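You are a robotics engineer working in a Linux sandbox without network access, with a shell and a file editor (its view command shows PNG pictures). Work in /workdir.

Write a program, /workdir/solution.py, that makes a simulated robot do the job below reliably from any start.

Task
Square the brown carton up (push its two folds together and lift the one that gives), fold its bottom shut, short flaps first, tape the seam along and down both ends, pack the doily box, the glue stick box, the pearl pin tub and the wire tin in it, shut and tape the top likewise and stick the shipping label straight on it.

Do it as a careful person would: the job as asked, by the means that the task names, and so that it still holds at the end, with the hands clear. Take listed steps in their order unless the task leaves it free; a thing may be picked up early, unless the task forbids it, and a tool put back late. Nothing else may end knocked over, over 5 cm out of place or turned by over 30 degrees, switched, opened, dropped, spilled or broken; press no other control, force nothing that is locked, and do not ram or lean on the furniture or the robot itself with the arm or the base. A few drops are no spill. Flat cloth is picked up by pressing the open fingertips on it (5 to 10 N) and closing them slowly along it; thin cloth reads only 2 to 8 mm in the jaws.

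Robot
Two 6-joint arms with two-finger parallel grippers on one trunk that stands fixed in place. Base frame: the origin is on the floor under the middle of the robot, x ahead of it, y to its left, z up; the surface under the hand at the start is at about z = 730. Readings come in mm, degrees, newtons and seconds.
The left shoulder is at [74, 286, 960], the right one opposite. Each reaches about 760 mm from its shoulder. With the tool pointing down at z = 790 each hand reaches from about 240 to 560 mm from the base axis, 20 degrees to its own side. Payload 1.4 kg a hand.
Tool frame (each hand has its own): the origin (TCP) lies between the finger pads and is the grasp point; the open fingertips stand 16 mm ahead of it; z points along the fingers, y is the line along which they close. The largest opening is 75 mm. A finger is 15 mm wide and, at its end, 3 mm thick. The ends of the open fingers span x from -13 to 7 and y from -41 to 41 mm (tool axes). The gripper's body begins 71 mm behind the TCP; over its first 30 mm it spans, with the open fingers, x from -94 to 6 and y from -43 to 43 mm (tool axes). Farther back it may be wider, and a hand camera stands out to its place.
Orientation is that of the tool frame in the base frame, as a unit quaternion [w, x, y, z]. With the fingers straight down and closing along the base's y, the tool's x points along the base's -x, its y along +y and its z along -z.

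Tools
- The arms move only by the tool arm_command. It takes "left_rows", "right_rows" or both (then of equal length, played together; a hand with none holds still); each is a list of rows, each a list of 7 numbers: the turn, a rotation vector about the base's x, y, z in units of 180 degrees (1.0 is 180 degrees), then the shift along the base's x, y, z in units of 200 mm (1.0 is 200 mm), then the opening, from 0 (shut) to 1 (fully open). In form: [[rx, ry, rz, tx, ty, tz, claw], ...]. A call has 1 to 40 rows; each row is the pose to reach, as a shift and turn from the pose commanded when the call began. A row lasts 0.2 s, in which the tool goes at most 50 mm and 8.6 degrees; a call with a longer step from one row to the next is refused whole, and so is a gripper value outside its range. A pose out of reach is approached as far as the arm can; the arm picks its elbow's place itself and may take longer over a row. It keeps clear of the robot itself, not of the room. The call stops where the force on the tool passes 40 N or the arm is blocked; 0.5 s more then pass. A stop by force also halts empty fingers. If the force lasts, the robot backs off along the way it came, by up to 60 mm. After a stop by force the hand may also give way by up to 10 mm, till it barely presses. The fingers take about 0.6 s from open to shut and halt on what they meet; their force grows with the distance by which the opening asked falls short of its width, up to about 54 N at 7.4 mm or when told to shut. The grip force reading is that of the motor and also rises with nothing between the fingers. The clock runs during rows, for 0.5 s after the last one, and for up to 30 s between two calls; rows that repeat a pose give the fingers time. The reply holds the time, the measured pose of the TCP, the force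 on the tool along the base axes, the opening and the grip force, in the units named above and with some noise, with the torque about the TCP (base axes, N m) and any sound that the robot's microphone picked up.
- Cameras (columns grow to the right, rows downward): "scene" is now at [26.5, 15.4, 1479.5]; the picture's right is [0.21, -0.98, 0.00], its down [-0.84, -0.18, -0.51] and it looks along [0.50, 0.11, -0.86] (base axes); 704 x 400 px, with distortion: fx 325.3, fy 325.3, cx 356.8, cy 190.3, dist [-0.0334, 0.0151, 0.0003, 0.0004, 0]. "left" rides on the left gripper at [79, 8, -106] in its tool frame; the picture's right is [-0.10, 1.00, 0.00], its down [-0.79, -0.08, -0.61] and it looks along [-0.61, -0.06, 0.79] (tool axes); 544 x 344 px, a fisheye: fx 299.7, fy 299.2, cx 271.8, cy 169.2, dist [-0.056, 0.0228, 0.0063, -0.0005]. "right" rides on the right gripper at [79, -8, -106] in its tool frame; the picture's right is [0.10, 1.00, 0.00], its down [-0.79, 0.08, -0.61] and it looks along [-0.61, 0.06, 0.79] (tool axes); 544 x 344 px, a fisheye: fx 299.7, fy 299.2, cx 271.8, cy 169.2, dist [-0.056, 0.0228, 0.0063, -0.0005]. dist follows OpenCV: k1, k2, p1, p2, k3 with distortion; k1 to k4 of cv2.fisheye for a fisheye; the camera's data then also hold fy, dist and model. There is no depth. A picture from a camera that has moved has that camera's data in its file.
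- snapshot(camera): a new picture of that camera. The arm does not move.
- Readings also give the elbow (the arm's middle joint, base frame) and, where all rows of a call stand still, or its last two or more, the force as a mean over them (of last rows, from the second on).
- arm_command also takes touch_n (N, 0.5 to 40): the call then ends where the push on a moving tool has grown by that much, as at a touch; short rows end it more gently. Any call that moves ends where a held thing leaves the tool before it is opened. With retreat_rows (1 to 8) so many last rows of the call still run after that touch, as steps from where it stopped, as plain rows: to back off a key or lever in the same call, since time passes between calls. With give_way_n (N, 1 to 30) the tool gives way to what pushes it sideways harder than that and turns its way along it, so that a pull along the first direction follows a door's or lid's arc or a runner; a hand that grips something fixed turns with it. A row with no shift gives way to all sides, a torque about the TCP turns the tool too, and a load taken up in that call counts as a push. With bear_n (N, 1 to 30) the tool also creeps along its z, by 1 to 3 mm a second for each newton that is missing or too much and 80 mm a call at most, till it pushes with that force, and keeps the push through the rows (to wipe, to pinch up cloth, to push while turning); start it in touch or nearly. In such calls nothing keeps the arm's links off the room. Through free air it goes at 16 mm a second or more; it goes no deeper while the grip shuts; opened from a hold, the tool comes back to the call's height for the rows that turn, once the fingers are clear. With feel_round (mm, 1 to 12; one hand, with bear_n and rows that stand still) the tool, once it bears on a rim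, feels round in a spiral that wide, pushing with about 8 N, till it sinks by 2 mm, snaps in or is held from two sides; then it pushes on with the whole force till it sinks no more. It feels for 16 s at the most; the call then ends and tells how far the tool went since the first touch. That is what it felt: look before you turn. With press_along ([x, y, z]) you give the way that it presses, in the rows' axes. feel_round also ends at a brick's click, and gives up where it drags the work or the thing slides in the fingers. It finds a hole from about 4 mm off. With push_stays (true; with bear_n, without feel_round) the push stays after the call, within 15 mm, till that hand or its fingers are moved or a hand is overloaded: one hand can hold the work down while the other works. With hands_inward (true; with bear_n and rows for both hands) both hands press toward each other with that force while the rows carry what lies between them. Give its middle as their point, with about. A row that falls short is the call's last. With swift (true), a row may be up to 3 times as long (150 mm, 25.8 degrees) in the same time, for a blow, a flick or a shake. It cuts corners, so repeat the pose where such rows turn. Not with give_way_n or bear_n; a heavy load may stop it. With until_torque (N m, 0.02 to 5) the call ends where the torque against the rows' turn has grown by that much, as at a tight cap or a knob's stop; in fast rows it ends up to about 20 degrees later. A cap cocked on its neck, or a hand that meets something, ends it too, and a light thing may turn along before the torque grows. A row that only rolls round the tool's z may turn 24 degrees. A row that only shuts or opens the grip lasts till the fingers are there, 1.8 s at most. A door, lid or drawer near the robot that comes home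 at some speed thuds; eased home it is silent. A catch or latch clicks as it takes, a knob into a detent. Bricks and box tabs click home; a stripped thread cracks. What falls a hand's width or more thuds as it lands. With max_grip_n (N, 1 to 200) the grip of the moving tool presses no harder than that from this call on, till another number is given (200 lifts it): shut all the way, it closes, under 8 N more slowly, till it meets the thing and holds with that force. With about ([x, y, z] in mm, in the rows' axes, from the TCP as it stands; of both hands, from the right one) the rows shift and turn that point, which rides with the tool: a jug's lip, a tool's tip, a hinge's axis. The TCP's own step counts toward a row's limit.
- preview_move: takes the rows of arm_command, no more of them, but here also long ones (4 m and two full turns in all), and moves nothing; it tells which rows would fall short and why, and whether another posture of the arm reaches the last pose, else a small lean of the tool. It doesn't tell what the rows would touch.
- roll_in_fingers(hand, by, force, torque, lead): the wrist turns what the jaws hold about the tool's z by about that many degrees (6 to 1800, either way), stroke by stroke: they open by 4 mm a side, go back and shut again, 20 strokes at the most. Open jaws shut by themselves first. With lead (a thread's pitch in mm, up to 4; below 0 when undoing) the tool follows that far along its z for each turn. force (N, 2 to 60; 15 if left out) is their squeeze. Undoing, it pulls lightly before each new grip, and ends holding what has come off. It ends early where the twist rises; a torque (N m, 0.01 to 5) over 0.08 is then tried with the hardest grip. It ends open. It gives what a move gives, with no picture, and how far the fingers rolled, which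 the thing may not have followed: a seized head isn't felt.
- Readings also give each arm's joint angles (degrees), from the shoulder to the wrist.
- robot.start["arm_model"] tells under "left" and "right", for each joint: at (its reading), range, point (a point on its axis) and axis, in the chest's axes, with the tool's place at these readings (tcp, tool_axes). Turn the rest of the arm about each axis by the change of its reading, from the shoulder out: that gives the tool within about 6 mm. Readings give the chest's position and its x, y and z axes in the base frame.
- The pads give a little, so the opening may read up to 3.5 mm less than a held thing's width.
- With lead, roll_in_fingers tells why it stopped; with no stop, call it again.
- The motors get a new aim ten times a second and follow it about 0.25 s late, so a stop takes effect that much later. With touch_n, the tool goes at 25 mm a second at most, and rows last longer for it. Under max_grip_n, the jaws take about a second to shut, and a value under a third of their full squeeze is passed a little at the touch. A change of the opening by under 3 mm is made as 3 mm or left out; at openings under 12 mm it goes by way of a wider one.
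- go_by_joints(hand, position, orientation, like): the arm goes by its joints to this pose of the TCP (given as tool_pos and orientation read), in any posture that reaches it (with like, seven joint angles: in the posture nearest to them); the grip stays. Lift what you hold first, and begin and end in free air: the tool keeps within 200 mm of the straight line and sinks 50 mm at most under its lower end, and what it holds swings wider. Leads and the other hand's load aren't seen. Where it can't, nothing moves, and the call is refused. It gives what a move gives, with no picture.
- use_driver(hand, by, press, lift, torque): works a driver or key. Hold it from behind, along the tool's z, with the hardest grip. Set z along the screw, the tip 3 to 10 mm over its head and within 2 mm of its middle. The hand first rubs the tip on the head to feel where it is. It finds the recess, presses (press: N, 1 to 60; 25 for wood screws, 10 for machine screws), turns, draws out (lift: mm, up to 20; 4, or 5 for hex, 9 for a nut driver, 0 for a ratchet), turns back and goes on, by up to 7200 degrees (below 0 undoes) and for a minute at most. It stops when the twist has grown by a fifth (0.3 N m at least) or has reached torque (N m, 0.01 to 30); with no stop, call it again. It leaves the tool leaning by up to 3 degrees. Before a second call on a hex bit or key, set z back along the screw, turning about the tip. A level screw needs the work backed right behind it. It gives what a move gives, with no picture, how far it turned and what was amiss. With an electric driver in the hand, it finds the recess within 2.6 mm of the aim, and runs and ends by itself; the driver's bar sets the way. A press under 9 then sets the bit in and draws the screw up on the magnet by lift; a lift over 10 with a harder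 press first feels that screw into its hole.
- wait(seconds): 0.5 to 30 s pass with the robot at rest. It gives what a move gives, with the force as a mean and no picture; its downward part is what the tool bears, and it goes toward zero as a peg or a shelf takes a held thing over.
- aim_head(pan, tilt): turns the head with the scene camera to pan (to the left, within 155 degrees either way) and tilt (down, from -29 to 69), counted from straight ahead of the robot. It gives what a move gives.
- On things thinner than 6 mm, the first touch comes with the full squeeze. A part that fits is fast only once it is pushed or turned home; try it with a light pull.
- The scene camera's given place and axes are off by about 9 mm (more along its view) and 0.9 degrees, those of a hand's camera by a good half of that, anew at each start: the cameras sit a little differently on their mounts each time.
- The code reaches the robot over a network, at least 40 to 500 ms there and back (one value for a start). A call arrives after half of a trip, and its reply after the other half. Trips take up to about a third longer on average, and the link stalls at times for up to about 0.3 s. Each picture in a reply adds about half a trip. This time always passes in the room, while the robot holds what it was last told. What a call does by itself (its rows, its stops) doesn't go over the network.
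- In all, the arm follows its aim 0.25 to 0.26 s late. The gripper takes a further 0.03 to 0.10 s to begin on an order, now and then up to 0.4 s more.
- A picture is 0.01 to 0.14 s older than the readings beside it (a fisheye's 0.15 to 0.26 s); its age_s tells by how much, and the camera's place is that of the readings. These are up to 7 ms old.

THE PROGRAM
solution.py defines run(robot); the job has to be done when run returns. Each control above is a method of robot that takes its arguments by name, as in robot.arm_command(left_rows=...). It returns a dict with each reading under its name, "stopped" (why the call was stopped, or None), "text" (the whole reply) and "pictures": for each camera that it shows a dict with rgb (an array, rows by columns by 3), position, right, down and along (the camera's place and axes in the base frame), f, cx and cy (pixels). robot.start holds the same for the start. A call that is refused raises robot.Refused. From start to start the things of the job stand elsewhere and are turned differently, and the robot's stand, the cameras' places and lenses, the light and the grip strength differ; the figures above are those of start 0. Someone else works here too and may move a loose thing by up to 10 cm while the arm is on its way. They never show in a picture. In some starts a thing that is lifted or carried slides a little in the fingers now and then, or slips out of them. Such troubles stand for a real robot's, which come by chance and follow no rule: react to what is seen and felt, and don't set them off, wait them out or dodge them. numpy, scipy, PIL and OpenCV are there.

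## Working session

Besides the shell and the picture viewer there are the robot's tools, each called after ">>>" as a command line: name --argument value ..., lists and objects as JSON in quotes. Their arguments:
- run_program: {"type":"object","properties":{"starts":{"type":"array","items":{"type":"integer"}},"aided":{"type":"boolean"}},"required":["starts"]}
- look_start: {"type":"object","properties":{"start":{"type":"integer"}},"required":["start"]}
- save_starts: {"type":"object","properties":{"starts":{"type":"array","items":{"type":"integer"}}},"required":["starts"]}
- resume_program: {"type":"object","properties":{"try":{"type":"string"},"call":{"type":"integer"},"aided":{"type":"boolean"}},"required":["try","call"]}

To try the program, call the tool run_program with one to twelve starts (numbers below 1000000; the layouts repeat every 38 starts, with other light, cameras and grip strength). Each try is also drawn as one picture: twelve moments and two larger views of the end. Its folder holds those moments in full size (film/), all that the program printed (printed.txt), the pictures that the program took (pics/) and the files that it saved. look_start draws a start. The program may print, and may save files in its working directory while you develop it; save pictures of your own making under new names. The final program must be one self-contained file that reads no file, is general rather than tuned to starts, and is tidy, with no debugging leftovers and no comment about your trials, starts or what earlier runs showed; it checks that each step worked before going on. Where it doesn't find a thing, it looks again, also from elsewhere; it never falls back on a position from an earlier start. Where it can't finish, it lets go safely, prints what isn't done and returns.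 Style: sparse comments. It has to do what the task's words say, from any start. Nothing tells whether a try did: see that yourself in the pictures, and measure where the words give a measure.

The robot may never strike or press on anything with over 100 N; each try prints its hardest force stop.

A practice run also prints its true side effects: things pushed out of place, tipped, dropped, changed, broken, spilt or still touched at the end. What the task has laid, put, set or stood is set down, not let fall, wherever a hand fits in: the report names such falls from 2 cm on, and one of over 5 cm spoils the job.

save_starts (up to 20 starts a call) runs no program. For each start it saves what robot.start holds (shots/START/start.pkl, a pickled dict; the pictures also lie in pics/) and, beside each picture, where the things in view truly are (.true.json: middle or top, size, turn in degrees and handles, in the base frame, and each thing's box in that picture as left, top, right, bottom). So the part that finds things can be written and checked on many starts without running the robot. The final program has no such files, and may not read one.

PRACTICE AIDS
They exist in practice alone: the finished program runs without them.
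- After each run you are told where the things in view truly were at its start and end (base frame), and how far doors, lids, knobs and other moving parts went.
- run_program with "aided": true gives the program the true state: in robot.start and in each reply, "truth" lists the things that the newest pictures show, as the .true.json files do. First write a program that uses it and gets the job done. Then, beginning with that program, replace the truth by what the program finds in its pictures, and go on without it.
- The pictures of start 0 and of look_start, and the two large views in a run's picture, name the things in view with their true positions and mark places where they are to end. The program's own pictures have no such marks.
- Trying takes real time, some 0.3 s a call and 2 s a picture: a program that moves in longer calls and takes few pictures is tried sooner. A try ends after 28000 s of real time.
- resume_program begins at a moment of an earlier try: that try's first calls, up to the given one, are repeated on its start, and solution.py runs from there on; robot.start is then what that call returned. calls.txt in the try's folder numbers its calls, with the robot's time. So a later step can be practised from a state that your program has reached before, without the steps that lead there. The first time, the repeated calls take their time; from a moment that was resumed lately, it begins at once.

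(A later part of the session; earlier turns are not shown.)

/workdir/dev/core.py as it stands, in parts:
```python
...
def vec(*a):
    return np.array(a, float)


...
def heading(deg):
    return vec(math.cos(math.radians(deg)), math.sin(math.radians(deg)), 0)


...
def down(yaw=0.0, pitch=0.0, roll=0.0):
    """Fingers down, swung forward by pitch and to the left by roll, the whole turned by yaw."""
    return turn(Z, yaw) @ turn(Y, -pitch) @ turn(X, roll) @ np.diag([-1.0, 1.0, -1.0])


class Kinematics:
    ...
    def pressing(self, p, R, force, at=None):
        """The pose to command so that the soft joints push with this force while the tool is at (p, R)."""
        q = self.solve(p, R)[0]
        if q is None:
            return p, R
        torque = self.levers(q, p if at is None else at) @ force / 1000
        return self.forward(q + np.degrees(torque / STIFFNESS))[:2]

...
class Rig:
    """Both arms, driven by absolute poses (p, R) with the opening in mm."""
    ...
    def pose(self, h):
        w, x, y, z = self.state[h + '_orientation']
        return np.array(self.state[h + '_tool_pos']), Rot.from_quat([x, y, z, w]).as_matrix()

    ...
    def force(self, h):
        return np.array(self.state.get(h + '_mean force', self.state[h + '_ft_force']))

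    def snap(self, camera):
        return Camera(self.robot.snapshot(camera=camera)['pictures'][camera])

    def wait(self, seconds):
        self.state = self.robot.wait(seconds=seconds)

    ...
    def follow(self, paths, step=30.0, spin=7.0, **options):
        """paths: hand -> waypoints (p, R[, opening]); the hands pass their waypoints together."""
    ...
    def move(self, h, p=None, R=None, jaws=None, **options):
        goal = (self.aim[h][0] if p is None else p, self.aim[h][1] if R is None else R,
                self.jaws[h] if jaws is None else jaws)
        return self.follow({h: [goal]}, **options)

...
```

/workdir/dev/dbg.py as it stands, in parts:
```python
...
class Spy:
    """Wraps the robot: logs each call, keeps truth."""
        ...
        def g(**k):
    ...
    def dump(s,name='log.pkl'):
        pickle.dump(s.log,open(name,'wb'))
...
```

>>> run_program --starts '[2]' --aided true

```text
start 2: the program ran to its end; ended at 17 s after 13 calls; force stops 0; side effects: kit carton is still touched; kit carton back is still touched; picture: runs/012_start2/film.png
truly, at the start (base frame, mm): brown carton middle [386.0, 0.0, 732.0], turned -88.0 degrees; doily box middle [496.0, 194.0, 746.0], turned -64.0 degrees; brown carton inside top [347.0, -1.0, 803.0], turned -88.0 degrees; glue stick box middle [346.0, 247.0, 741.0], turned -36.0 degrees; pearl pin tub middle [630.0, -142.0, 747.0], turned 127.0 degrees; wire tin middle [788.0, -315.0, 743.0], turned 159.0 degrees; shipping label middle [539.0, 330.0, 805.0], turned -91.0 degrees; doily ruffle middle [202.0, 558.0, 769.0], turned -16.0 degrees; doily ruffle middle [285.0, 574.0, 769.0], turned 31.0 degrees; doily ruffle middle [186.0, 643.0, 769.0], turned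 -157.0 degrees; doily ruffle middle [268.0, 659.0, 769.0], turned -110.0 degrees; ribbon bow middle [390.0, 595.0, 762.0], turned 101.0 degrees; teal tape gun middle [497.0, -400.0, 759.0], turned 16.0 degrees; pick board middle [277.0, 617.0, 743.0], turned -79.0 degrees; doily ruffle middle [351.0, 675.0, 769.0], turned -63.0 degrees; brown carton right bottom flap middle [315.0, -173.0, 734.0], turned to -0.0 degrees (shut 90.0, open 0.0)
truly, at the end (base frame, mm): brown carton middle [386.0, -6.0, 732.0], turned -87.0 degrees; doily box middle [496.0, 194.0, 746.0], turned -64.0 degrees; brown carton inside top [346.0, -9.0, 803.0], turned -87.0 degrees; glue stick box middle [346.0, 247.0, 741.0], turned -36.0 degrees; pearl pin tub middle [630.0, -142.0, 747.0], turned 127.0 degrees; wire tin middle [788.0, -315.0, 743.0], turned 159.0 degrees; shipping label middle [539.0, 330.0, 805.0], turned -91.0 degrees; brown carton left wall middle [384.0, 25.0, 749.0], turned to 10.7 degrees (shut 90.0, open 0.0); brown carton right wall middle [395.0, -176.0, 745.0], turned to 10.7 degrees (shut 90.0, open 0.0); brown carton left bottom flap middle [307.0, 21.0, 749.0], turned to 0.0 degrees (shut 90.0, open 0.0); brown carton back wall middle [393.0, -144.0, 762.0], turned to 169.3 degrees (shut 90.0, open 0.0); brown carton right bottom flap middle [318.0, -179.0, 745.0], turned to -0.0 degrees (shut 90.0, open 0.0); brown carton left top flap middle [462.0, 29.0, 749.0], turned to 0.0 degrees (shut 90.0, open 0.0); brown carton front bottom flap middle [305.0, -11.0, 732.0], turned to 0.0 degrees (shut 90.0, open 0.0); brown carton back bottom flap middle [312.0, -148.0, 762.0], turned to 0.0 degrees (shut 90.0, open 0.0); brown carton back top flap middle [475.0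, -139.0, 762.0], turned to 0.0 degrees (shut 90.0, open 0.0)
truly, parts that move: brown carton right bottom flap turns from 90 (shut) to 0 (open) degrees: -0 at the start, -0 to -0 on the way, -0 at the end; brown carton left wall turns from 90 (shut) to 0 (open) degrees: 2 at the start, 2 to 10.7 on the way, 10.7 at the end; brown carton right wall turns from 90 (shut) to 0 (open) degrees: 2 at the start, 2 to 10.7 on the way, 10.7 at the end; brown carton left bottom flap turns from 90 (shut) to 0 (open) degrees: 0 at the start, 0 to 0 on the way, 0 at the end; brown carton left top flap turns from 90 (shut) to 0 (open) degrees: 0 at the start, 0 to 0 on the way, 0 at the end; brown carton right top flap turns from 90 (shut) to 0 (open) degrees: -0 at the start, -0 to -0 on the way, -0 at the end; brown carton back wall turns from 90 (shut) to 0 (open) degrees: 178 at the start, 169.3 to 178 on the way, 169.3 at the end; brown carton front bottom flap turns from 90 (shut) to 0 (open) degrees: 0 at the start, 0 to 0 on the way, 0 at the end
  #2 arm_ {'touch_n': 6} L [380.6 123.6 739.6] F[1.2 0.3 0.9] o0.0 g41.1  stopped in row 8 (left hand): touch [line] 
  #3 arm_ {'touch_n': 6} R [ 393.9 -269.3  745.8] F[ 0.4 -1.1 -0.1] o0.0 g42.8  stopped in row 8 (right hand): touch [line] 
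   T c[386.0, 0.0, 732.0] y-88.0 t0 btf=0.0 bw=178.0 fbf=0.0 ftf=0.0 lbf=0.0 ltf=0.0 lw=2.0 rbf=-0.0 rtf=-0.0 rw=2.0
('contact', 0, 4) [379.6 109.5 739.1] [-1.1  5.2  2.6] [ 394.6 -253.7  752.1] [ 1.4 -3.4 -0.3] 2.0 [385.0, -2.0, 732.0]
12 [379.1 106.3 740. ] [-0.7 11.4  1.1] [ 395.1 -252.8  754.7] [  0.  -10.9   0.5] 2.6 [386.0, -3.0, 732.0]
12 [377.8 104.5 739.6] [ 0.1 13.1  3.9] [ 395.8 -252.9  766.8] [  1.4 -11.8  -1.5] 7.4 [386.0, -5.0, 732.0]
20 [375.2 101.8 740.5] [-0.1 18.1  1.7] [ 395.7 -252.   774.6] [  0.1 -17.3   1.6] 10.7 [386.0, -6.0, 732.0]
```

```bash
cd /workdir; cat runs/012_start2/calls.txt | tr '\n' ';'; cat > solution.py <<'EOF'
import sys; sys.path.insert(0,'/workdir/dev')
from dbg import *
def run(robot):
    robot=Spy(robot); g=Rig(robot); robot.quiet=True
    c=vec(386,0,730); u=heading(-88); v=np.cross(Z,u)
    RL=down(2,0,-40); RR=down(2,0,45)
    a=g.pose('left')[0]; b=g.pose('right')[0]
    g.aim['left']=g.kin['left'].pressing(a,RL,u*20-Z*2); g.aim['right']=g.kin['right'].pressing(b,RR,-u*20)
    g.snap('scene')
    W=lambda: robot.truth['brown carton right wall']['now']
    def rep(t): print(t,g.pose('left')[0],g.force('left'),g.pose('right')[0],g.force('right'),W(),robot.truth['brown carton']['centre'],robot.truth['brown carton']['tilt'])
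    rad=lambda th: u*math.cos(math.radians(th))+Z*math.sin(math.radians(th))
    hinge=b-140*rad(10.7)
    def arc(t0,t1,F=8):
        ts=np.linspace(t0,t1,int(abs(t1-t0)/4)+2)[1:]
        g.follow({'left':[g.kin['left'].pressing(a,RL,u*F*max(0.3,math.cos(math.radians(t)))-Z*2) for t in ts],'right':[g.kin['right'].pressing(hinge+140*rad(t),RR,-rad(t)*F) for t in ts]})
        rep(t1)
    arc(10.7,30); arc(30,60); arc(60,90)
    g.snap('scene'); g.snap('right')
    ts=np.linspace(90,20,15)
    for t in ts[2::2]:
        g.move('right',hinge+136*rad(t)+u*6,RR,step=8); rep(('back',t))
    g.snap('scene')
    robot.dump()
EOF
```

```text
1 4.2 s arm_command;2 6.4 s arm_command;3 8.6 s arm_command;4 8.8 s snapshot;5 11.1 s arm_command;6 11.9 s arm_command;7 13.0 s arm_command;8 14.1 s arm_command;9 15.3 s arm_command;10 16.7 s arm_command;11 16.9 s snapshot;12 17.1 s snapshot;13 17.3 s snapshot;
```

>>> resume_program --try "runs/012_start2" --call 10 --aided true

```text
start 2: the program ran to its end; ended at 33 s after 14 calls; force stops 0; side effects: kit carton right is still touched; picture: runs/013_start2/film.png
truly, at the start (base frame, mm): brown carton middle [386.0, 0.0, 732.0], turned -88.0 degrees; doily box middle [496.0, 194.0, 746.0], turned -64.0 degrees; brown carton inside top [347.0, -1.0, 803.0], turned -88.0 degrees; glue stick box middle [346.0, 247.0, 741.0], turned -36.0 degrees; pearl pin tub middle [630.0, -142.0, 747.0], turned 127.0 degrees; wire tin middle [788.0, -315.0, 743.0], turned 159.0 degrees; shipping label middle [539.0, 330.0, 805.0], turned -91.0 degrees; doily ruffle middle [202.0, 558.0, 769.0], turned -16.0 degrees; doily ruffle middle [285.0, 574.0, 769.0], turned 31.0 degrees; doily ruffle middle [186.0,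 643.0, 769.0], turned -157.0 degrees; doily ruffle middle [268.0, 659.0, 769.0], turned -110.0 degrees; ribbon bow middle [390.0, 595.0, 762.0], turned 101.0 degrees; teal tape gun middle [497.0, -400.0, 759.0], turned 16.0 degrees; pick board middle [277.0, 617.0, 743.0], turned -79.0 degrees; doily ruffle middle [351.0, 675.0, 769.0], turned -63.0 degrees; brown carton right bottom flap middle [315.0, -173.0, 734.0], turned to -0.0 degrees (shut 90.0, open 0.0)
truly, at the end (base frame, mm): brown carton middle [386.0, -7.0, 738.0], turned -88.0 degrees; doily box middle [496.0, 194.0, 746.0], turned -64.0 degrees; brown carton inside top [347.0, -12.0, 809.0], turned -88.0 degrees; glue stick box middle [346.0, 247.0, 741.0], turned -36.0 degrees; pearl pin tub middle [630.0, -142.0, 747.0], turned 127.0 degrees; wire tin middle [788.0, -315.0, 743.0], turned 159.0 degrees; shipping label middle [539.0, 330.0, 805.0], turned -91.0 degrees; brown carton left wall middle [385.0, 28.0, 771.0], turned to 23.6 degrees (shut 90.0, open 0.0); brown carton right wall middle [393.0, -173.0, 756.0], turned to 23.6 degrees (shut 90.0, open 0.0); brown carton left bottom flap middle [308.0, 25.0, 771.0], turned to 0.0 degrees (shut 90.0, open 0.0); brown carton back wall middle [392.0, -138.0, 790.0], turned to 156.4 degrees (shut 90.0, open 0.0); brown carton right bottom flap middle [316.0, -176.0, 756.0], turned to -0.0 degrees (shut 90.0, open 0.0); brown carton left top flap middle [462.0, 31.0, 771.0], turned to 0.0 degrees (shut 90.0, open 0.0); brown carton front bottom flap middle [305.0, -10.0, 738.0], turned to 0.1 degrees (shut 90.0, open 0.0); brown carton back bottom flap middle [310.0, -141.0, 790.0], turned to 0.0 degrees (shut 90.0, open 0.0); brown carton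 front top flap middle [468.0, -3.0, 738.0], turned to 0.0 degrees (shut 90.0, open 0.0)
truly, parts that move: brown carton right bottom flap turns from 90 (shut) to 0 (open) degrees: -0 at the start, -0 to -0 on the way, -0 at the end; brown carton left wall turns from 90 (shut) to 0 (open) degrees: 2 at the start, 2 to 91.2 on the way, 23.6 at the end; brown carton right wall turns from 90 (shut) to 0 (open) degrees: 2 at the start, 2 to 91.2 on the way, 23.6 at the end; brown carton left bottom flap turns from 90 (shut) to 0 (open) degrees: 0 at the start, 0 to 0 on the way, 0 at the end; brown carton left top flap turns from 90 (shut) to 0 (open) degrees: 0 at the start, 0 to 0 on the way, 0 at the end; brown carton right top flap turns from 90 (shut) to 0 (open) degrees: -0 at the start, -0 to -0 on the way, -0 at the end; brown carton back wall turns from 90 (shut) to 0 (open) degrees: 178 at the start, 88.8 to 178 on the way, 156.4 at the end; brown carton front bottom flap turns from 90 (shut) to 0 (open) degrees: 0 at the start, 0 to 0.1 on the way, 0.1 at the end
30 [377.  104.3 739.4] [-1.6  6.   4. ] [ 396.4 -247.7  807.8] [  2.8 -10.6   0. ] 12.7 [386.0, -6.0, 740.0] 5
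60 [376.8 104.6 738.9] [-0.3  7.2  6.2] [ 394.2 -195.   862.3] [ 1.  -7.6  7.1] 55.4 [386.0, -6.0, 732.0] 0
90 [377.2 104.6 739.2] [-0.2  5.5  1.4] [ 389.3 -118.   888.5] [ 0.6 -1.7  9.9] 91.2 [386.0, -7.0, 733.0] 1
('back', np.float64(80.0)) [377.1 104.6 739.3] [-0.6  5.7  1.3] [ 391.2 -143.8  886.7] [-2.7 -1.3  2.6] 80.3 [386.0, -7.0, 733.0] 1
('back', np.float64(70.0)) [377.1 104.5 739.3] [-0.7  3.5  1.9] [ 392.3 -166.7  879.5] [-1.4 -0.9  3.6] 70.5 [386.0, -7.0, 733.0] 1
('back', np.float64(60.0)) [377.1 104.4 739.3] [-0.4  4.2  2. ] [ 393.4 -191.   867.4] [-1.5 -0.7  1.4] 59.5 [386.0, -7.0, 733.0] 1
('back', np.float64(50.0)) [377.3 104.2 739.3] [-0.6  3.8  2.4] [ 392.  -211.9  851.3] [-0.8 -0.9  0.4] 49.2 [386.0, -7.0, 734.0] 1
('back', np.float64(40.0)) [377.5 103.9 739.3] [-0.7  2.6  0.5] [ 392.8 -227.2  835.9] [ 0.6 -0.6  1.4] 40.8 [386.0, -7.0, 734.0] 1
('back', np.float64(30.0)) [377.9 103.4 739.4] [-1.   1.4  0.5] [ 392.9 -241.4  816.3] [ 0.3 -1.2  1. ] 31.2 [386.0, -8.0, 734.0] 1
('back', np.float64(20.0)) [379.3 102.7 739.2] [-0.5  0.3 -1.2] [ 392.9 -251.1  794.7] [ 0.6 -0.7  0.1] 23.6 [386.0, -7.0, 738.0] 3
```

```bash
cd /workdir; python3 - <<'EOF'
s=open('solution.py').read()
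i=s.index("    g.snap('scene'); g.snap('right')")
s=s[:i]+'''    g.follow({'left':[(a-u*20+Z*10,RL),(a-u*60+Z*70,RL),(a-u*150+Z*150,RL)]})
    rep('left away')
    for top in (120,150):
        g.follow({'right':[g.kin['right'].pressing(hinge+140*rad(t),RR,-Z*3) for t in np.arange(90,top+1,5)]})
        rep(top)
        g.snap('scene')
        g.wait(3)
        for t in np.arange(top-10,39,-10):
            g.move('right',hinge+138*rad(t)+u*4,RR,step=8); rep(('back',int(t)))
            if W()>t+12: break
        g.snap('scene')
        g.follow({'right':[(hinge+136*rad(x),RR) for x in np.arange(t,91,5)]}); rep(90)
    robot.dump()
'''
open('solution.py','w').write(s)
EOF
```

```text
(no output)
```

>>> resume_program --try "runs/012_start2" --call 10 --aided true

```text
start 2: the program ran to its end; ended at 71 s after 33 calls; force stops 0; side effects: none; picture: runs/014_start2/film.png
truly, at the start (base frame, mm): brown carton middle [386.0, 0.0, 732.0], turned -88.0 degrees; doily box middle [496.0, 194.0, 746.0], turned -64.0 degrees; brown carton inside top [347.0, -1.0, 803.0], turned -88.0 degrees; glue stick box middle [346.0, 247.0, 741.0], turned -36.0 degrees; pearl pin tub middle [630.0, -142.0, 747.0], turned 127.0 degrees; wire tin middle [788.0, -315.0, 743.0], turned 159.0 degrees; shipping label middle [539.0, 330.0, 805.0], turned -91.0 degrees; doily ruffle middle [202.0, 558.0, 769.0], turned -16.0 degrees; doily ruffle middle [285.0, 574.0, 769.0], turned 31.0 degrees; doily ruffle middle [186.0, 643.0, 769.0], turned -157.0 degrees; doily ruffle middle [268.0, 659.0, 769.0], turned -110.0 degrees; ribbon bow middle [390.0, 595.0, 762.0], turned 101.0 degrees; teal tape gun middle [497.0, -400.0, 759.0], turned 16.0 degrees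; pick board middle [277.0, 617.0, 743.0], turned -79.0 degrees; doily ruffle middle [351.0, 675.0, 769.0], turned -63.0 degrees; brown carton right bottom flap middle [315.0, -173.0, 734.0], turned to -0.0 degrees (shut 90.0, open 0.0)
truly, at the end (base frame, mm): brown carton middle [373.0, 111.0, 732.0], turned -90.0 degrees; doily box middle [511.0, 223.0, 746.0], turned -57.0 degrees; brown carton inside top [333.0, 111.0, 803.0], turned -90.0 degrees; glue stick box middle [346.0, 258.0, 741.0], turned -28.0 degrees; pearl pin tub middle [630.0, -142.0, 747.0], turned 127.0 degrees; wire tin middle [788.0, -315.0, 743.0], turned 159.0 degrees; shipping label middle [539.0, 330.0, 805.0], turned -91.0 degrees; brown carton left wall middle [372.0, 189.0, 800.0], turned to 69.7 degrees (shut 90.0, open 0.0); brown carton right wall middle [374.0, -15.0, 799.0], turned to 69.7 degrees (shut 90.0, open 0.0); brown carton left top flap middle [450.0, 189.0, 800.0], turned to 0.9 degrees (shut 90.0, open 0.0); brown carton left bottom flap middle [295.0, 188.0, 800.0], turned to 0.0 degrees (shut 90.0, open 0.0); brown carton right top flap middle [451.0, -14.0, 799.0], turned to -0.0 degrees (shut 90.0, open 0.0); brown carton right bottom flap middle [296.0, -15.0, 799.0], turned to -0.0 degrees (shut 90.0, open 0.0); brown carton back wall middle [373.0, 63.0, 867.0], turned to 110.3 degrees (shut 90.0, open 0.0); brown carton back top flap middle [454.0, 64.0, 867.0], turned to 0.0 degrees (shut 90.0, open 0.0); brown carton back bottom flap middle [292.0, 63.0, 867.0], turned to 0.0 degrees (shut 90.0, open 0.0)
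truly, parts that move: brown carton right bottom flap turns from 90 (shut) to 0 (open) degrees: -0 at the start, -0 to -0 on the way, -0 at the end; brown carton left wall turns from 90 (shut) to 0 (open) degrees: 10.7 at the start, 10.7 to 120.7 on the way, 69.7 at the end; brown carton right wall turns from 90 (shut) to 0 (open) degrees: 10.7 at the start, 10.7 to 120.7 on the way, 69.7 at the end; brown carton left bottom flap turns from 90 (shut) to 0 (open) degrees: 0 at the start, 0 to 0 on the way, 0 at the end; brown carton back wall turns from 90 (shut) to 0 (open) degrees: 169.3 at the start, 59.3 to 169.3 on the way, 110.3 at the end; brown carton left top flap turns from 90 (shut) to 0 (open) degrees: 0 at the start, 0 to 0.9 on the way, 0.9 at the end; brown carton front bottom flap turns from 90 (shut) to 0 (open) degrees: 0 at the start, 0 to 0.1 on the way, 0.1 at the end; brown carton back bottom flap turns from 90 (shut) to 0 (open) degrees: 0 at the start, 0 to 0 on the way, 0 at the end
 -1.  -0.7] [384.1 -46.1 872.8] [-3.1  0.1  4.6] 120.6 [386.0, -6.0, 732.0] 0
('back', 110) [375.3 254.9 889. ] [ 0.   0.1 -0.3] [386.7 -69.6 883.3] [1.8 0.6 2.3] 110.5 [386.0, -6.0, 732.0] 0
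('back', 100) [375.4 254.9 889.1] [-0.3 -0.3 -1.3] [386.9 -93.8 888.6] [-1.9  0.2  2.6] 100.3 [386.0, -6.0, 732.0] 0
('back', 90) [375.4 255.  889.1] [0.4 0.2 0.5] [ 388.1 -117.3  890.7] [0.2 0.3 2.3] 90.6 [386.0, -6.0, 732.0] 0
('back', 80) [375.4 255.  889.1] [-0.6 -0.4 -0.4] [ 389.6 -143.   887.7] [-1.1 -0.1  1.5] 80.0 [386.0, -6.0, 732.0] 0
('back', 70) [375.4 255.  889.1] [ 0.4 -0.1  0.1] [ 390.7 -166.8  880.4] [-0.1  0.   0.6] 70.0 [386.0, -6.0, 732.0] 0
('back', 60) [375.4 255.  889.2] [ 0.1  1.1 -1.2] [ 391.  -188.4  869.8] [-1.7  0.7  0.4] 60.7 [386.0, -6.0, 732.0] 0
('back', 50) [375.5 255.  889.2] [0.2 0.7 0.4] [ 391.7 -208.   854.7] [-1.9  0.6  0.8] 50.5 [386.0, -5.0, 732.0] 0
('back', 40) [375.5 255.  889.2] [-1.5  0.3 -0.2] [ 391.7 -226.4  836.7] [-2.3  0.3  1.4] 50.0 [386.0, -5.0, 732.0] 0
90 [375.5 255.  889.2] [0.9 0.5 0. ] [ 387.6 -118.5  881.8] [ 2.2 -0.5  0.3] 76.3 [386.0, 28.0, 732.0] 0
150 [375.5 255.  889.3] [ 0.2  0.3 -0.2] [384.2  -1.3 811.8] [ 2.  -0.8  0.1] 93.2 [375.0, 107.0, 732.0] 0
('back', 140) [375.5 255.  889.3] [ 0.7 -0.6  0. ] [385.5 -14.6 833.3] [ 1.6  0.4 -0.5] 81.5 [373.0, 111.0, 732.0] 0
('back', 130) [375.5 255.  889.3] [ 0.2  0.3 -0.2] [386.1 -32.2 851.3] [ 1.2  1.2 -0.9] 73.8 [373.0, 111.0, 732.0] 0
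('back', 120) [375.5 255.  889.3] [-0.2  0.2 -0.6] [386.6 -51.4 865.3] [ 0.6  0.  -1.4] 69.7 [373.0, 111.0, 732.0] 0
('back', 110) [375.5 255.  889.3] [ 0.9 -0.1 -0.3] [386.4 -74.1 875.4] [1.6 0.9 0. ] 69.7 [373.0, 111.0, 732.0] 0
('back', 100) [375.5 255.  889.3] [ 0.1 -1.   0.7] [387.9 -98.1 883. ] [ 2.2  0.2 -0.7] 69.7 [373.0, 111.0, 732.0] 0
('back', 90) [375.5 255.  889.4] [0.  1.5 0. ] [ 389.  -120.2  884.3] [ 1.8 -0.3 -0.6] 69.7 [373.0, 111.0, 732.0] 0
('back', 80) [375.5 255.  889.4] [ 1.  -0.2 -0.1] [ 390.1 -144.9  884.2] [-0.6  0.7  0.4] 69.7 [373.0, 111.0, 732.0] 0
('back', 70) [375.5 255.1 889.4] [0.1 0.4 0. ] [ 392.1 -168.5  877.3] [-1.1  1.4  0. ] 69.7 [373.0, 111.0, 732.0] 0
('back', 60) [375.5 255.  889.4] [ 0.4 -1.2  0.4] [ 392.  -189.9  867.7] [-1.6  0.5  0.9] 69.7 [373.0, 111.0, 732.0] 0
('back', 50) [375.5 255.  889.4] [-0.2  0.  -0.4] [ 393.5 -209.4  853.9] [-0.5  0.5  0.9] 69.7 [373.0, 111.0, 732.0] 0
90 [375.5 255.1 889.4] [ 0.9  0.6 -0.3] [ 388.7 -115.9  884.1] [ 1.2 -1.4  0.3] 69.7 [373.0, 111.0, 732.0] 0
```

```bash
cd /workdir; cat runs/014*/printed.txt | cut -c1-150 | head -12; dev/montage.py last scene -s 1.0 -c 3 -r 150,60,550,340
```

```text
30 [376.8 104.5 739.4] [-2.5  6.3  3.7] [ 396.4 -247.8  807.5] [  0.3 -10.5   0.7] 11.1 [386.0, -6.0, 741.0] 5
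60 [376.5 104.6 738.9] [-0.8  6.9  5.4] [ 394.2 -194.2  862.9] [-0.8 -6.1  6. ] 55.9 [386.0, -6.0, 732.0] 0
90 [376.8 104.9 739.1] [-0.9  4.9  2.5] [ 389.3 -117.8  888.5] [ 0.7 -2.1  9.2] 91.2 [386.0, -7.0, 733.0] 1
left away [375.  254.9 888.9] [-0.4 -0.6 -1. ] [ 389.3 -117.5  888.4] [ 0.3 -1.6  9.4] 90.3 [386.0, -6.0, 732.0] 0
120 [375.2 255.  888.9] [-0.1 -1.  -0.7] [384.1 -46.1 872.8] [-3.1  0.1  4.6] 120.6 [386.0, -6.0, 732.0] 0
('back', 110) [375.3 254.9 889. ] [ 0.   0.1 -0.3] [386.7 -69.6 883.3] [1.8 0.6 2.3] 110.5 [386.0, -6.0, 732.0] 0
('back', 100) [375.4 254.9 889.1] [-0.3 -0.3 -1.3] [386.9 -93.8 888.6] [-1.9  0.2  2.6] 100.3 [386.0, -6.0, 732.0] 0
('back', 90) [375.4 255.  889.1] [0.4 0.2 0.5] [ 388.1 -117.3  890.7] [0.2 0.3 2.3] 90.6 [386.0, -6.0, 732.0] 0
('back', 80) [375.4 255.  889.1] [-0.6 -0.4 -0.4] [ 389.6 -143.   887.7] [-1.1 -0.1  1.5] 80.0 [386.0, -6.0, 732.0] 0
('back', 70) [375.4 255.  889.1] [ 0.4 -0.1  0.1] [ 390.7 -166.8  880.4] [-0.1  0.   0.6] 70.0 [386.0, -6.0, 732.0] 0
('back', 60) [375.4 255.  889.2] [ 0.1  1.1 -1.2] [ 391.  -188.4  869.8] [-1.7  0.7  0.4] 60.7 [386.0, -6.0, 732.0] 0
('back', 50) [375.5 255.  889.2] [0.2 0.7 0.4] [ 391.7 -208.   854.7] [-1.9  0.6  0.8] 50.5 [386.0, -5.0, 732.0] 0
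/workdir/runs/014_start2 5 (560, 1200, 3)
```

View /workdir/tmp/a.png

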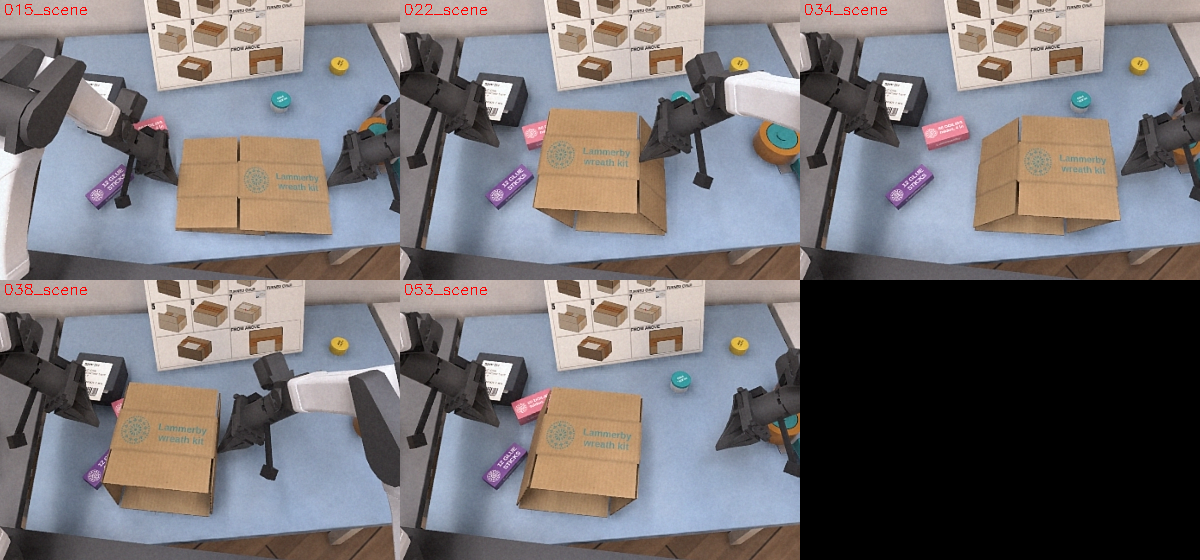

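```bash
cd /workdir; ls; ls runs | tail -5; cat dev/core.py; cat dev/dbg.py
```

```text
dev
pics
runs
shots
solution.py
start0
tmp
010_start2
011_start2
012_start2
013_start2
014_start2
import math
import re
import numpy as np
import cv2
from scipy.spatial.transform import Rotation as Rot

TABLE = 730.0
X, Y, Z = np.eye(3)
HANDS = ('left', 'right')
STIFFNESS = np.array([300.0, 380, 300, 18, 14.5, 11])  # N m per radian


def vec(*a):
    return np.array(a, float)


def unit(v):
    return np.asarray(v, float) / np.linalg.norm(v)


def turn(axis, deg):
    return Rot.from_rotvec(unit(axis) * math.radians(deg)).as_matrix()


def rotvec(R):
    return Rot.from_matrix(R).as_rotvec()


def angle(R):
    return math.degrees(np.linalg.norm(rotvec(R)))


def heading(deg):
    return vec(math.cos(math.radians(deg)), math.sin(math.radians(deg)), 0)


def bearing(v):
    return math.degrees(math.atan2(v[1], v[0]))


def wrap(deg, period=360.0):
    return (deg + period / 2) % period - period / 2


def frame(z, y):
    """Tool axes with the fingers along z, closing as nearly as possible along y."""
    z = unit(z)
    y = unit(y - z * np.dot(y, z))
    return np.column_stack([np.cross(y, z), y, z])


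def down(yaw=0.0, pitch=0.0, roll=0.0):
    """Fingers down, swung forward by pitch and to the left by roll, the whole turned by yaw."""
    return turn(Z, yaw) @ turn(Y, -pitch) @ turn(X, roll) @ np.diag([-1.0, 1.0, -1.0])


class Kinematics:
    """Closed-form joint angles of one arm, with the lengths taken from the robot's arm model."""

    def __init__(self, model, chest):
        pt = np.array(model['point']) + chest
        ax = np.array(model['axis'])
        tool = np.array(model['tool_axes'])
        self.sign = np.sign(ax[0][2])
        self.base = vec(pt[0][0], pt[0][1], pt[1][2])
        self.lead = np.linalg.norm((pt[1] - self.base)[:2])
        self.upper = np.linalg.norm(pt[3] - pt[1])
        self.fore = np.linalg.norm(pt[4] - pt[3])
        wrist = pt[6] + ax[6] * np.dot(pt[5] - pt[6], ax[6])
        self.link = np.linalg.norm(wrist - pt[4])
        self.wrist = tool @ (wrist - np.array(model['tcp']) - chest)
        used = [0, 1, 3, 4, 5, 6]
        self.range = np.array(model['range'])[used]
        self.zero = np.zeros(6)
        self.zero = np.array(model['at'])[used] - self.solve(np.array(model['tcp']) + chest, tool.T)[0]

    def solve(self, p, R):
        """Joint angles and the places of shoulder, elbow, wrist pitch and wrist yaw; None if out of reach."""
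        w = p + R @ self.wrist
        e = unit((w - self.base) * [1, 1, 0])
        n = np.cross(Z, e)
        z = R[:, 2]
        d = unit(z - n * np.dot(z, n))
        j4 = w - self.link * d
        s = self.base + self.lead * e
        r, h = np.dot(j4 - s, e), j4[2] - s[2]
        span = math.hypot(r, h)
        if not abs(self.upper - self.fore) + 1 < span < self.upper + self.fore:
            return None, None
        up = math.atan2(h, r) + math.acos((self.upper ** 2 + span ** 2 - self.fore ** 2) / (2 * self.upper * span))
        elbow = s + self.upper * (math.cos(up) * e + math.sin(up) * Z)
        fore = math.atan2(j4[2] - elbow[2], np.dot(j4 - elbow, e))
        dip = math.atan2(d[2], np.dot(d, e))
        a5 = np.cross(d, n)
        q = np.degrees([self.sign * math.atan2(e[1], e[0]), -up, up - fore, fore - dip,
                        -self.sign * math.asin(np.dot(z, n)),
                        -self.sign * math.atan2(np.dot(a5, R[:, 1]), np.dot(a5, R[:, 0]))])
        return wrap(q + self.zero), np.array([s, elbow, j4, w])

    def forward(self, q):
        """Tool pose at these joint angles, with each joint's axis and a point on it."""
        q = q - self.zero
        e = heading(self.sign * q[0])
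        n = np.cross(Z, e)
        s = self.base + self.lead * e
        elbow = s + self.upper * turn(n, q[1]) @ e
        j4 = elbow + self.fore * turn(n, q[1] + q[2]) @ e
        d = turn(n, q[1] + q[2] + q[3]) @ e
        w = j4 + self.link * d
        a5 = np.cross(d, n)
        z = turn(a5, -self.sign * q[4]) @ d
        x = turn(z, self.sign * q[5]) @ a5
        R = np.column_stack([x, np.cross(z, x), z])
        axes = np.array([self.sign * Z, n, n, n, -self.sign * a5, self.sign * z])
        return w - R @ self.wrist, R, axes, np.array([self.base, s, elbow, j4, w, w])

    def levers(self, q, at):
        """Motion of a point on the tool for each joint's turn (mm per radian)."""
        _, _, axes, points = self.forward(q)
        return np.cross(axes, at - points)

    def pressing(self, p, R, force, at=None):
        """The pose to command so that the soft joints push with this force while the tool is at (p, R)."""
        q = self.solve(p, R)[0]
        if q is None:
            return p, R
        torque = self.levers(q, p if at is None else at) @ force / 1000
        return self.forward(q + np.degrees(torque / STIFFNESS))[:2]

    def margin(self, p, R):
        """Degrees left to the nearest joint stop (negative: not reachable)."""
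        q = self.solve(p, R)[0]
        if q is None:
            return -99.0
        return float(np.minimum(q - self.range[:, 0], self.range[:, 1] - q).min())


class Camera:
    """A picture with its lens and its pose (columns of R: right, down, along)."""

    def __init__(self, pic):
        self.rgb = np.asarray(pic['rgb'])
        self.p = np.array(pic['position'], float)
        self.R = Rot.from_matrix(np.column_stack([pic['right'], pic['down'], pic['along']])).as_matrix()
        self.K = np.array([[pic['f'], 0, pic['cx']], [0, pic.get('fy', pic['f']), pic['cy']], [0, 0, 1.0]])
        self.dist = np.array(pic.get('dist', np.zeros(5)), float)
        self.fisheye = pic.get('model') == 'fisheye'

    def project(self, pts):
        pts = np.asarray(pts, float)
        c = (pts.reshape(-1, 3) - self.p) @ self.R
        k = self.dist
        if self.fisheye:
            r = np.hypot(c[:, 0], c[:, 1]) + 1e-9
            t = np.minimum(np.arctan2(r, c[:, 2]), 1.5)
            xy = c[:, :2] * (t * np.polyval([k[3], k[2], k[1], k[0], 1], t * t) / r)[:, None]
        else:
            x, y = (c[:, :2] / np.maximum(c[:, 2:], 1.0)).T
            s = x * x + y * y
            g = 1 + k[0] * s + k[1] * s * s + k[4] * s ** 3
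            xy = np.column_stack([x * g + 2 * k[2] * x * y + k[3] * (s + 2 * x * x),
                                  y * g + k[2] * (s + 2 * y * y) + 2 * k[3] * x * y])
        return (xy * self.K.diagonal()[:2] + self.K[:2, 2]).reshape(pts.shape[:-1] + (2,))

    def rays(self, px):
        px = np.asarray(px, float)
        if self.fisheye:
            xy = (px.reshape(-1, 2) - self.K[:2, 2]) / self.K.diagonal()[:2]
            r = np.linalg.norm(xy, axis=1) + 1e-9
            t = r.copy()
            for _ in range(12):
                t = r / np.polyval([*self.dist[3::-1], 1], t * t)
            d = np.column_stack([xy * (np.sin(t) / r)[:, None], np.cos(t)])
        else:
            xy = cv2.undistortPoints(px.reshape(-1, 1, 2), self.K, self.dist).reshape(-1, 2)
            d = np.column_stack([xy, np.ones(len(xy))])
            d /= np.linalg.norm(d, axis=1)[:, None]
        return (d @ self.R.T).reshape(px.shape[:-1] + (3,))

    def on_plane(self, px, z):
        d = self.rays(px)
        return self.p + d * ((z - self.p[2]) / d[..., 2])[..., None]


def blend(a, b, t):
    return a[0] + (b[0] - a[0]) * t, Rot.from_rotvec(rotvec(b[1] @ a[1].T) * t).as_matrix() @ a[1]


def nearest(path, pose):
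    """The pose on a path that is closest to the given one."""
    poses = [blend(a, b, t) for a, b in zip(path, path[1:]) for t in np.linspace(0, 1, 21)]
    return min(poses, key=lambda q: np.sum((q[0] - pose[0]) ** 2) + angle(q[1] @ pose[1].T) ** 2)


class Rig:
    """Both arms, driven by absolute poses (p, R) with the opening in mm."""

    def __init__(self, robot):
        self.robot = robot
        self.state = robot.start
        chest = np.array(robot.start['chest position'])
        self.kin = {h: Kinematics(robot.start['arm_model'][h], chest) for h in HANDS}
        self.aim = {h: self.pose(h) for h in HANDS}
        self.jaws = {h: 75.0 if self.opening(h) > 70 else self.opening(h) for h in HANDS}

    def pose(self, h):
        w, x, y, z = self.state[h + '_orientation']
        return np.array(self.state[h + '_tool_pos']), Rot.from_quat([x, y, z, w]).as_matrix()

    def opening(self, h):
        return self.state[h + '_opening']

    def force(self, h):
        return np.array(self.state.get(h + '_mean force', self.state[h + '_ft_force']))

    def snap(self, camera):
        return Camera(self.robot.snapshot(camera=camera)['pictures'][camera])

    def wait(self, seconds):
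        self.state = self.robot.wait(seconds=seconds)

    def play(self, tracks, **options):
        """tracks: hand -> one (p, R, opening) a row. Returns why it stopped, or None."""
        count = len(next(iter(tracks.values())))
        for first in range(0, count, 40):
            rows = {}
            for h, track in tracks.items():
                p0, R0 = self.aim[h]
                rows[h + '_rows'] = [[*map(float, rotvec(R @ R0.T) / math.pi), *map(float, (p - p0) / 200),
                                      float(np.clip(jaws / 75, 0, 1))] for p, R, jaws in track[first:first + 40]]
            self.state = self.robot.arm_command(**rows, **options)
            why = self.state['stopped']
            row = re.search(r'row (\d+)', why or '')
            for h, track in tracks.items():
                done = [(*self.aim[h], self.jaws[h])] + track[first:first + (min(int(row[1]), 40) if row else 40)]
                self.aim[h], self.jaws[h] = done[-1][:2], done[-1][2]
                if any(key.startswith(h + ' hand out of reach') for key in self.state):
                    self.aim[h] = self.pose(h)
                elif why:
                    self.aim[h] = nearest(done[-4:], self.pose(h))
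            if why:
                return why
        return None

    def follow(self, paths, step=30.0, spin=7.0, **options):
        """paths: hand -> waypoints (p, R[, opening]); the hands pass their waypoints together."""
        tracks = {h: [] for h in paths}
        last = {h: (*self.aim[h], self.jaws[h]) for h in paths}
        for points in zip(*paths.values()):
            goal = {h: (np.array(w[0], float), w[1], w[2] if len(w) > 2 else last[h][2]) for h, w in zip(paths, points)}
            n = max(max(np.linalg.norm(goal[h][0] - last[h][0]) / step, angle(goal[h][1] @ last[h][1].T) / spin)
                    for h in paths)
            n = max(1, math.ceil(n - 1e-6))
            for h in paths:
                tracks[h] += [(*blend(last[h], goal[h], k / n), last[h][2] + (goal[h][2] - last[h][2]) * k / n)
                              for k in range(1, n + 1)]
            last = goal
        return self.play(tracks, **options)

    def move(self, h, p=None, R=None, jaws=None, **options):
        goal = (self.aim[h][0] if p is None else p, self.aim[h][1] if R is None else R,
                self.jaws[h] if jaws is None else jaws)
        return self.follow({h: [goal]}, **options)

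    def shift(self, h, by, **options):
        return self.move(h, self.aim[h][0] + by, **options)

    def grip(self, h, jaws, force=200):
        return self.play({h: [(*self.aim[h], jaws)] * 2}, max_grip_n=force)

    def swing(self, h, p, R):
        """Goes by the joints through free air."""
        x, y, z, w = Rot.from_matrix(R).as_quat()
        q = self.kin[h].solve(p, R)[0]
        like = {} if q is None else {'like': [float(v) for v in np.insert(q, 2, 0)]}
        self.state = self.robot.go_by_joints(hand=h, position=[float(v) for v in p],
                                             orientation=[float(v) for v in (w, x, y, z)], **like)
        self.aim[h] = self.pose(h) if self.state['stopped'] else (np.array(p, float), R)
        return self.state['stopped']
from core import *
import pickle, os, json
np.set_printoptions(precision=1, suppress=True, linewidth=200)
class Spy:
    """Wraps the robot: logs each call, keeps truth."""
    def __init__(s, robot):
        s.r=robot; s.start=robot.start; s.Refused=robot.Refused; s.quiet=False; s.n=0; s.truth={}; s.log=[]
        s._t(robot.start)
    def _t(s,r):
        for t in r.get('truth',[]) or []: s.truth[t['name']]=t
    def __getattr__(s,name):
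        f=getattr(s.r,name)
        def g(**k):
            r=f(**k); s.n+=1; s._t(r)
            s.log.append((s.n,name,k,{a:b for a,b in r.items() if a not in('pictures','text')}))
            if name not in('snapshot','preview_move') and (not s.quiet or r['stopped']):
                hs=[h for h in HANDS if h+'_rows' in k or k.get('hand')==h]
                o={a:b for a,b in k.items() if not a.endswith('_rows') and a not in ('like','position','orientation','hand')}
                line=f'  #{s.n} {name[:4]} {o if o else ""} '
                for h in hs:
                    line+=f"{h[0].upper()} {np.array(r[h+'_tool_pos'])} F{np.array(r[h+'_ft_force'])} o{r[h+'_opening']} g{r[h+'_finger_force']} "
                known=('left_','right_','chest','head','time','text','truth','pictures','stopped')
                ex={a:b for a,b in r.items() if not a.startswith(known) and 'joints allow' not in a}
                print(line, (r['stopped'] or '').replace('; the commanded pose now lies on the row\'s line, as far along as the tool got',' [line]').replace('the force on the tool changed by as much as was asked','touch'), ex or '')
            return r
        return g
    def show(s,*keys):
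        for n,t in s.truth.items():
            if any(k in n for k in keys):
                print('   T',n.replace('brown carton','bc'),t.get('centre',t.get('top')),{a:t[a] for a in ('yaw','tilt','now','size') if a in t})
    def dump(s,name='log.pkl'):
        pickle.dump(s.log,open(name,'wb'))
def load_cam(path):
    d=json.load(open(path+'.json')); d['rgb']=cv2.imread(path+'.png')[...,::-1]
    return Camera(d)
def camera_pose(h, at, target, up):
    """tool pose such that the hand camera stands at `at`, looking at target, picture-up (toward the fingertips' side) near `up`"""
    s=1 if h=='left' else -1
    Rc=Rot.from_matrix(np.column_stack([[-0.10*s,1,0],[-0.79,-0.08*s,-0.61],[-0.61,-0.06*s,0.79]])).as_matrix()
    a=unit(np.array(target,float)-at); d=-unit(up-a*np.dot(a,up))
    R=np.column_stack([np.cross(d,a),d,a])@Rc.T
    return at-R@vec(79,8*s,-106),R
def rectify(cam,z,x0,x1,y0,y1,s=2.0,grid=50):
    xs=np.arange(x1,x0,-1/s); ys=np.arange(y1,y0,-1/s)
    P=np.stack([*np.meshgrid(xs,ys,indexing='ij'),np.full((len(xs),len(ys)),z)],-1)
    px=cam.project(P).astype(np.float32)
    im=cv2.remap(np.ascontiguousarray(cam.rgb[...,::-1]),px[...,0],px[...,1],cv2.INTER_CUBIC)
    if grid:
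        ov=im.copy()
        for x in np.arange(math.ceil(x0/grid)*grid,x1,grid):
            r=int((x1-x)*s); cv2.line(ov,(0,r),(im.shape[1],r),(255,255,255),1); cv2.putText(im,str(int(x)),(0,r-2),0,0.4,(0,0,255),1); cv2.putText(ov,str(int(x)),(0,r-2),0,0.4,(0,0,255),1)
        for y in np.arange(math.ceil(y0/grid)*grid,y1,grid):
            c=int((y1-y)*s); cv2.line(ov,(c,0),(c,im.shape[0]),(255,255,255),1); cv2.putText(im,str(int(y)),(c+1,10),0,0.4,(0,0,255),1); cv2.putText(ov,str(int(y)),(c+1,10),0,0.4,(0,0,255),1)
        im=cv2.addWeighted(im,0.6,ov,0.4,0)
    return im
def tile(ims,c):
    H=max(i.shape[0] for i in ims); W=max(i.shape[1] for i in ims); rows=(len(ims)+c-1)//c
    m=np.zeros((rows*H,c*W,3),np.uint8)
    for k,i in enumerate(ims): m[k//c*H:k//c*H+i.shape[0],k%c*W:k%c*W+i.shape[1]]=i
    return m

def carton_state(robot):
    T=robot.truth; o=[]
    c=T.get('brown carton')
    if c: o.append(f"c{c['centre']} y{c['yaw']} t{c['tilt']}")
    for n,t in sorted(T.items()):
        if 'now' in t: o.append(''.join(w[0] for w in n.split()[2:])+f"={t['now']:.1f}")
    print('   T',' '.join(o))
```

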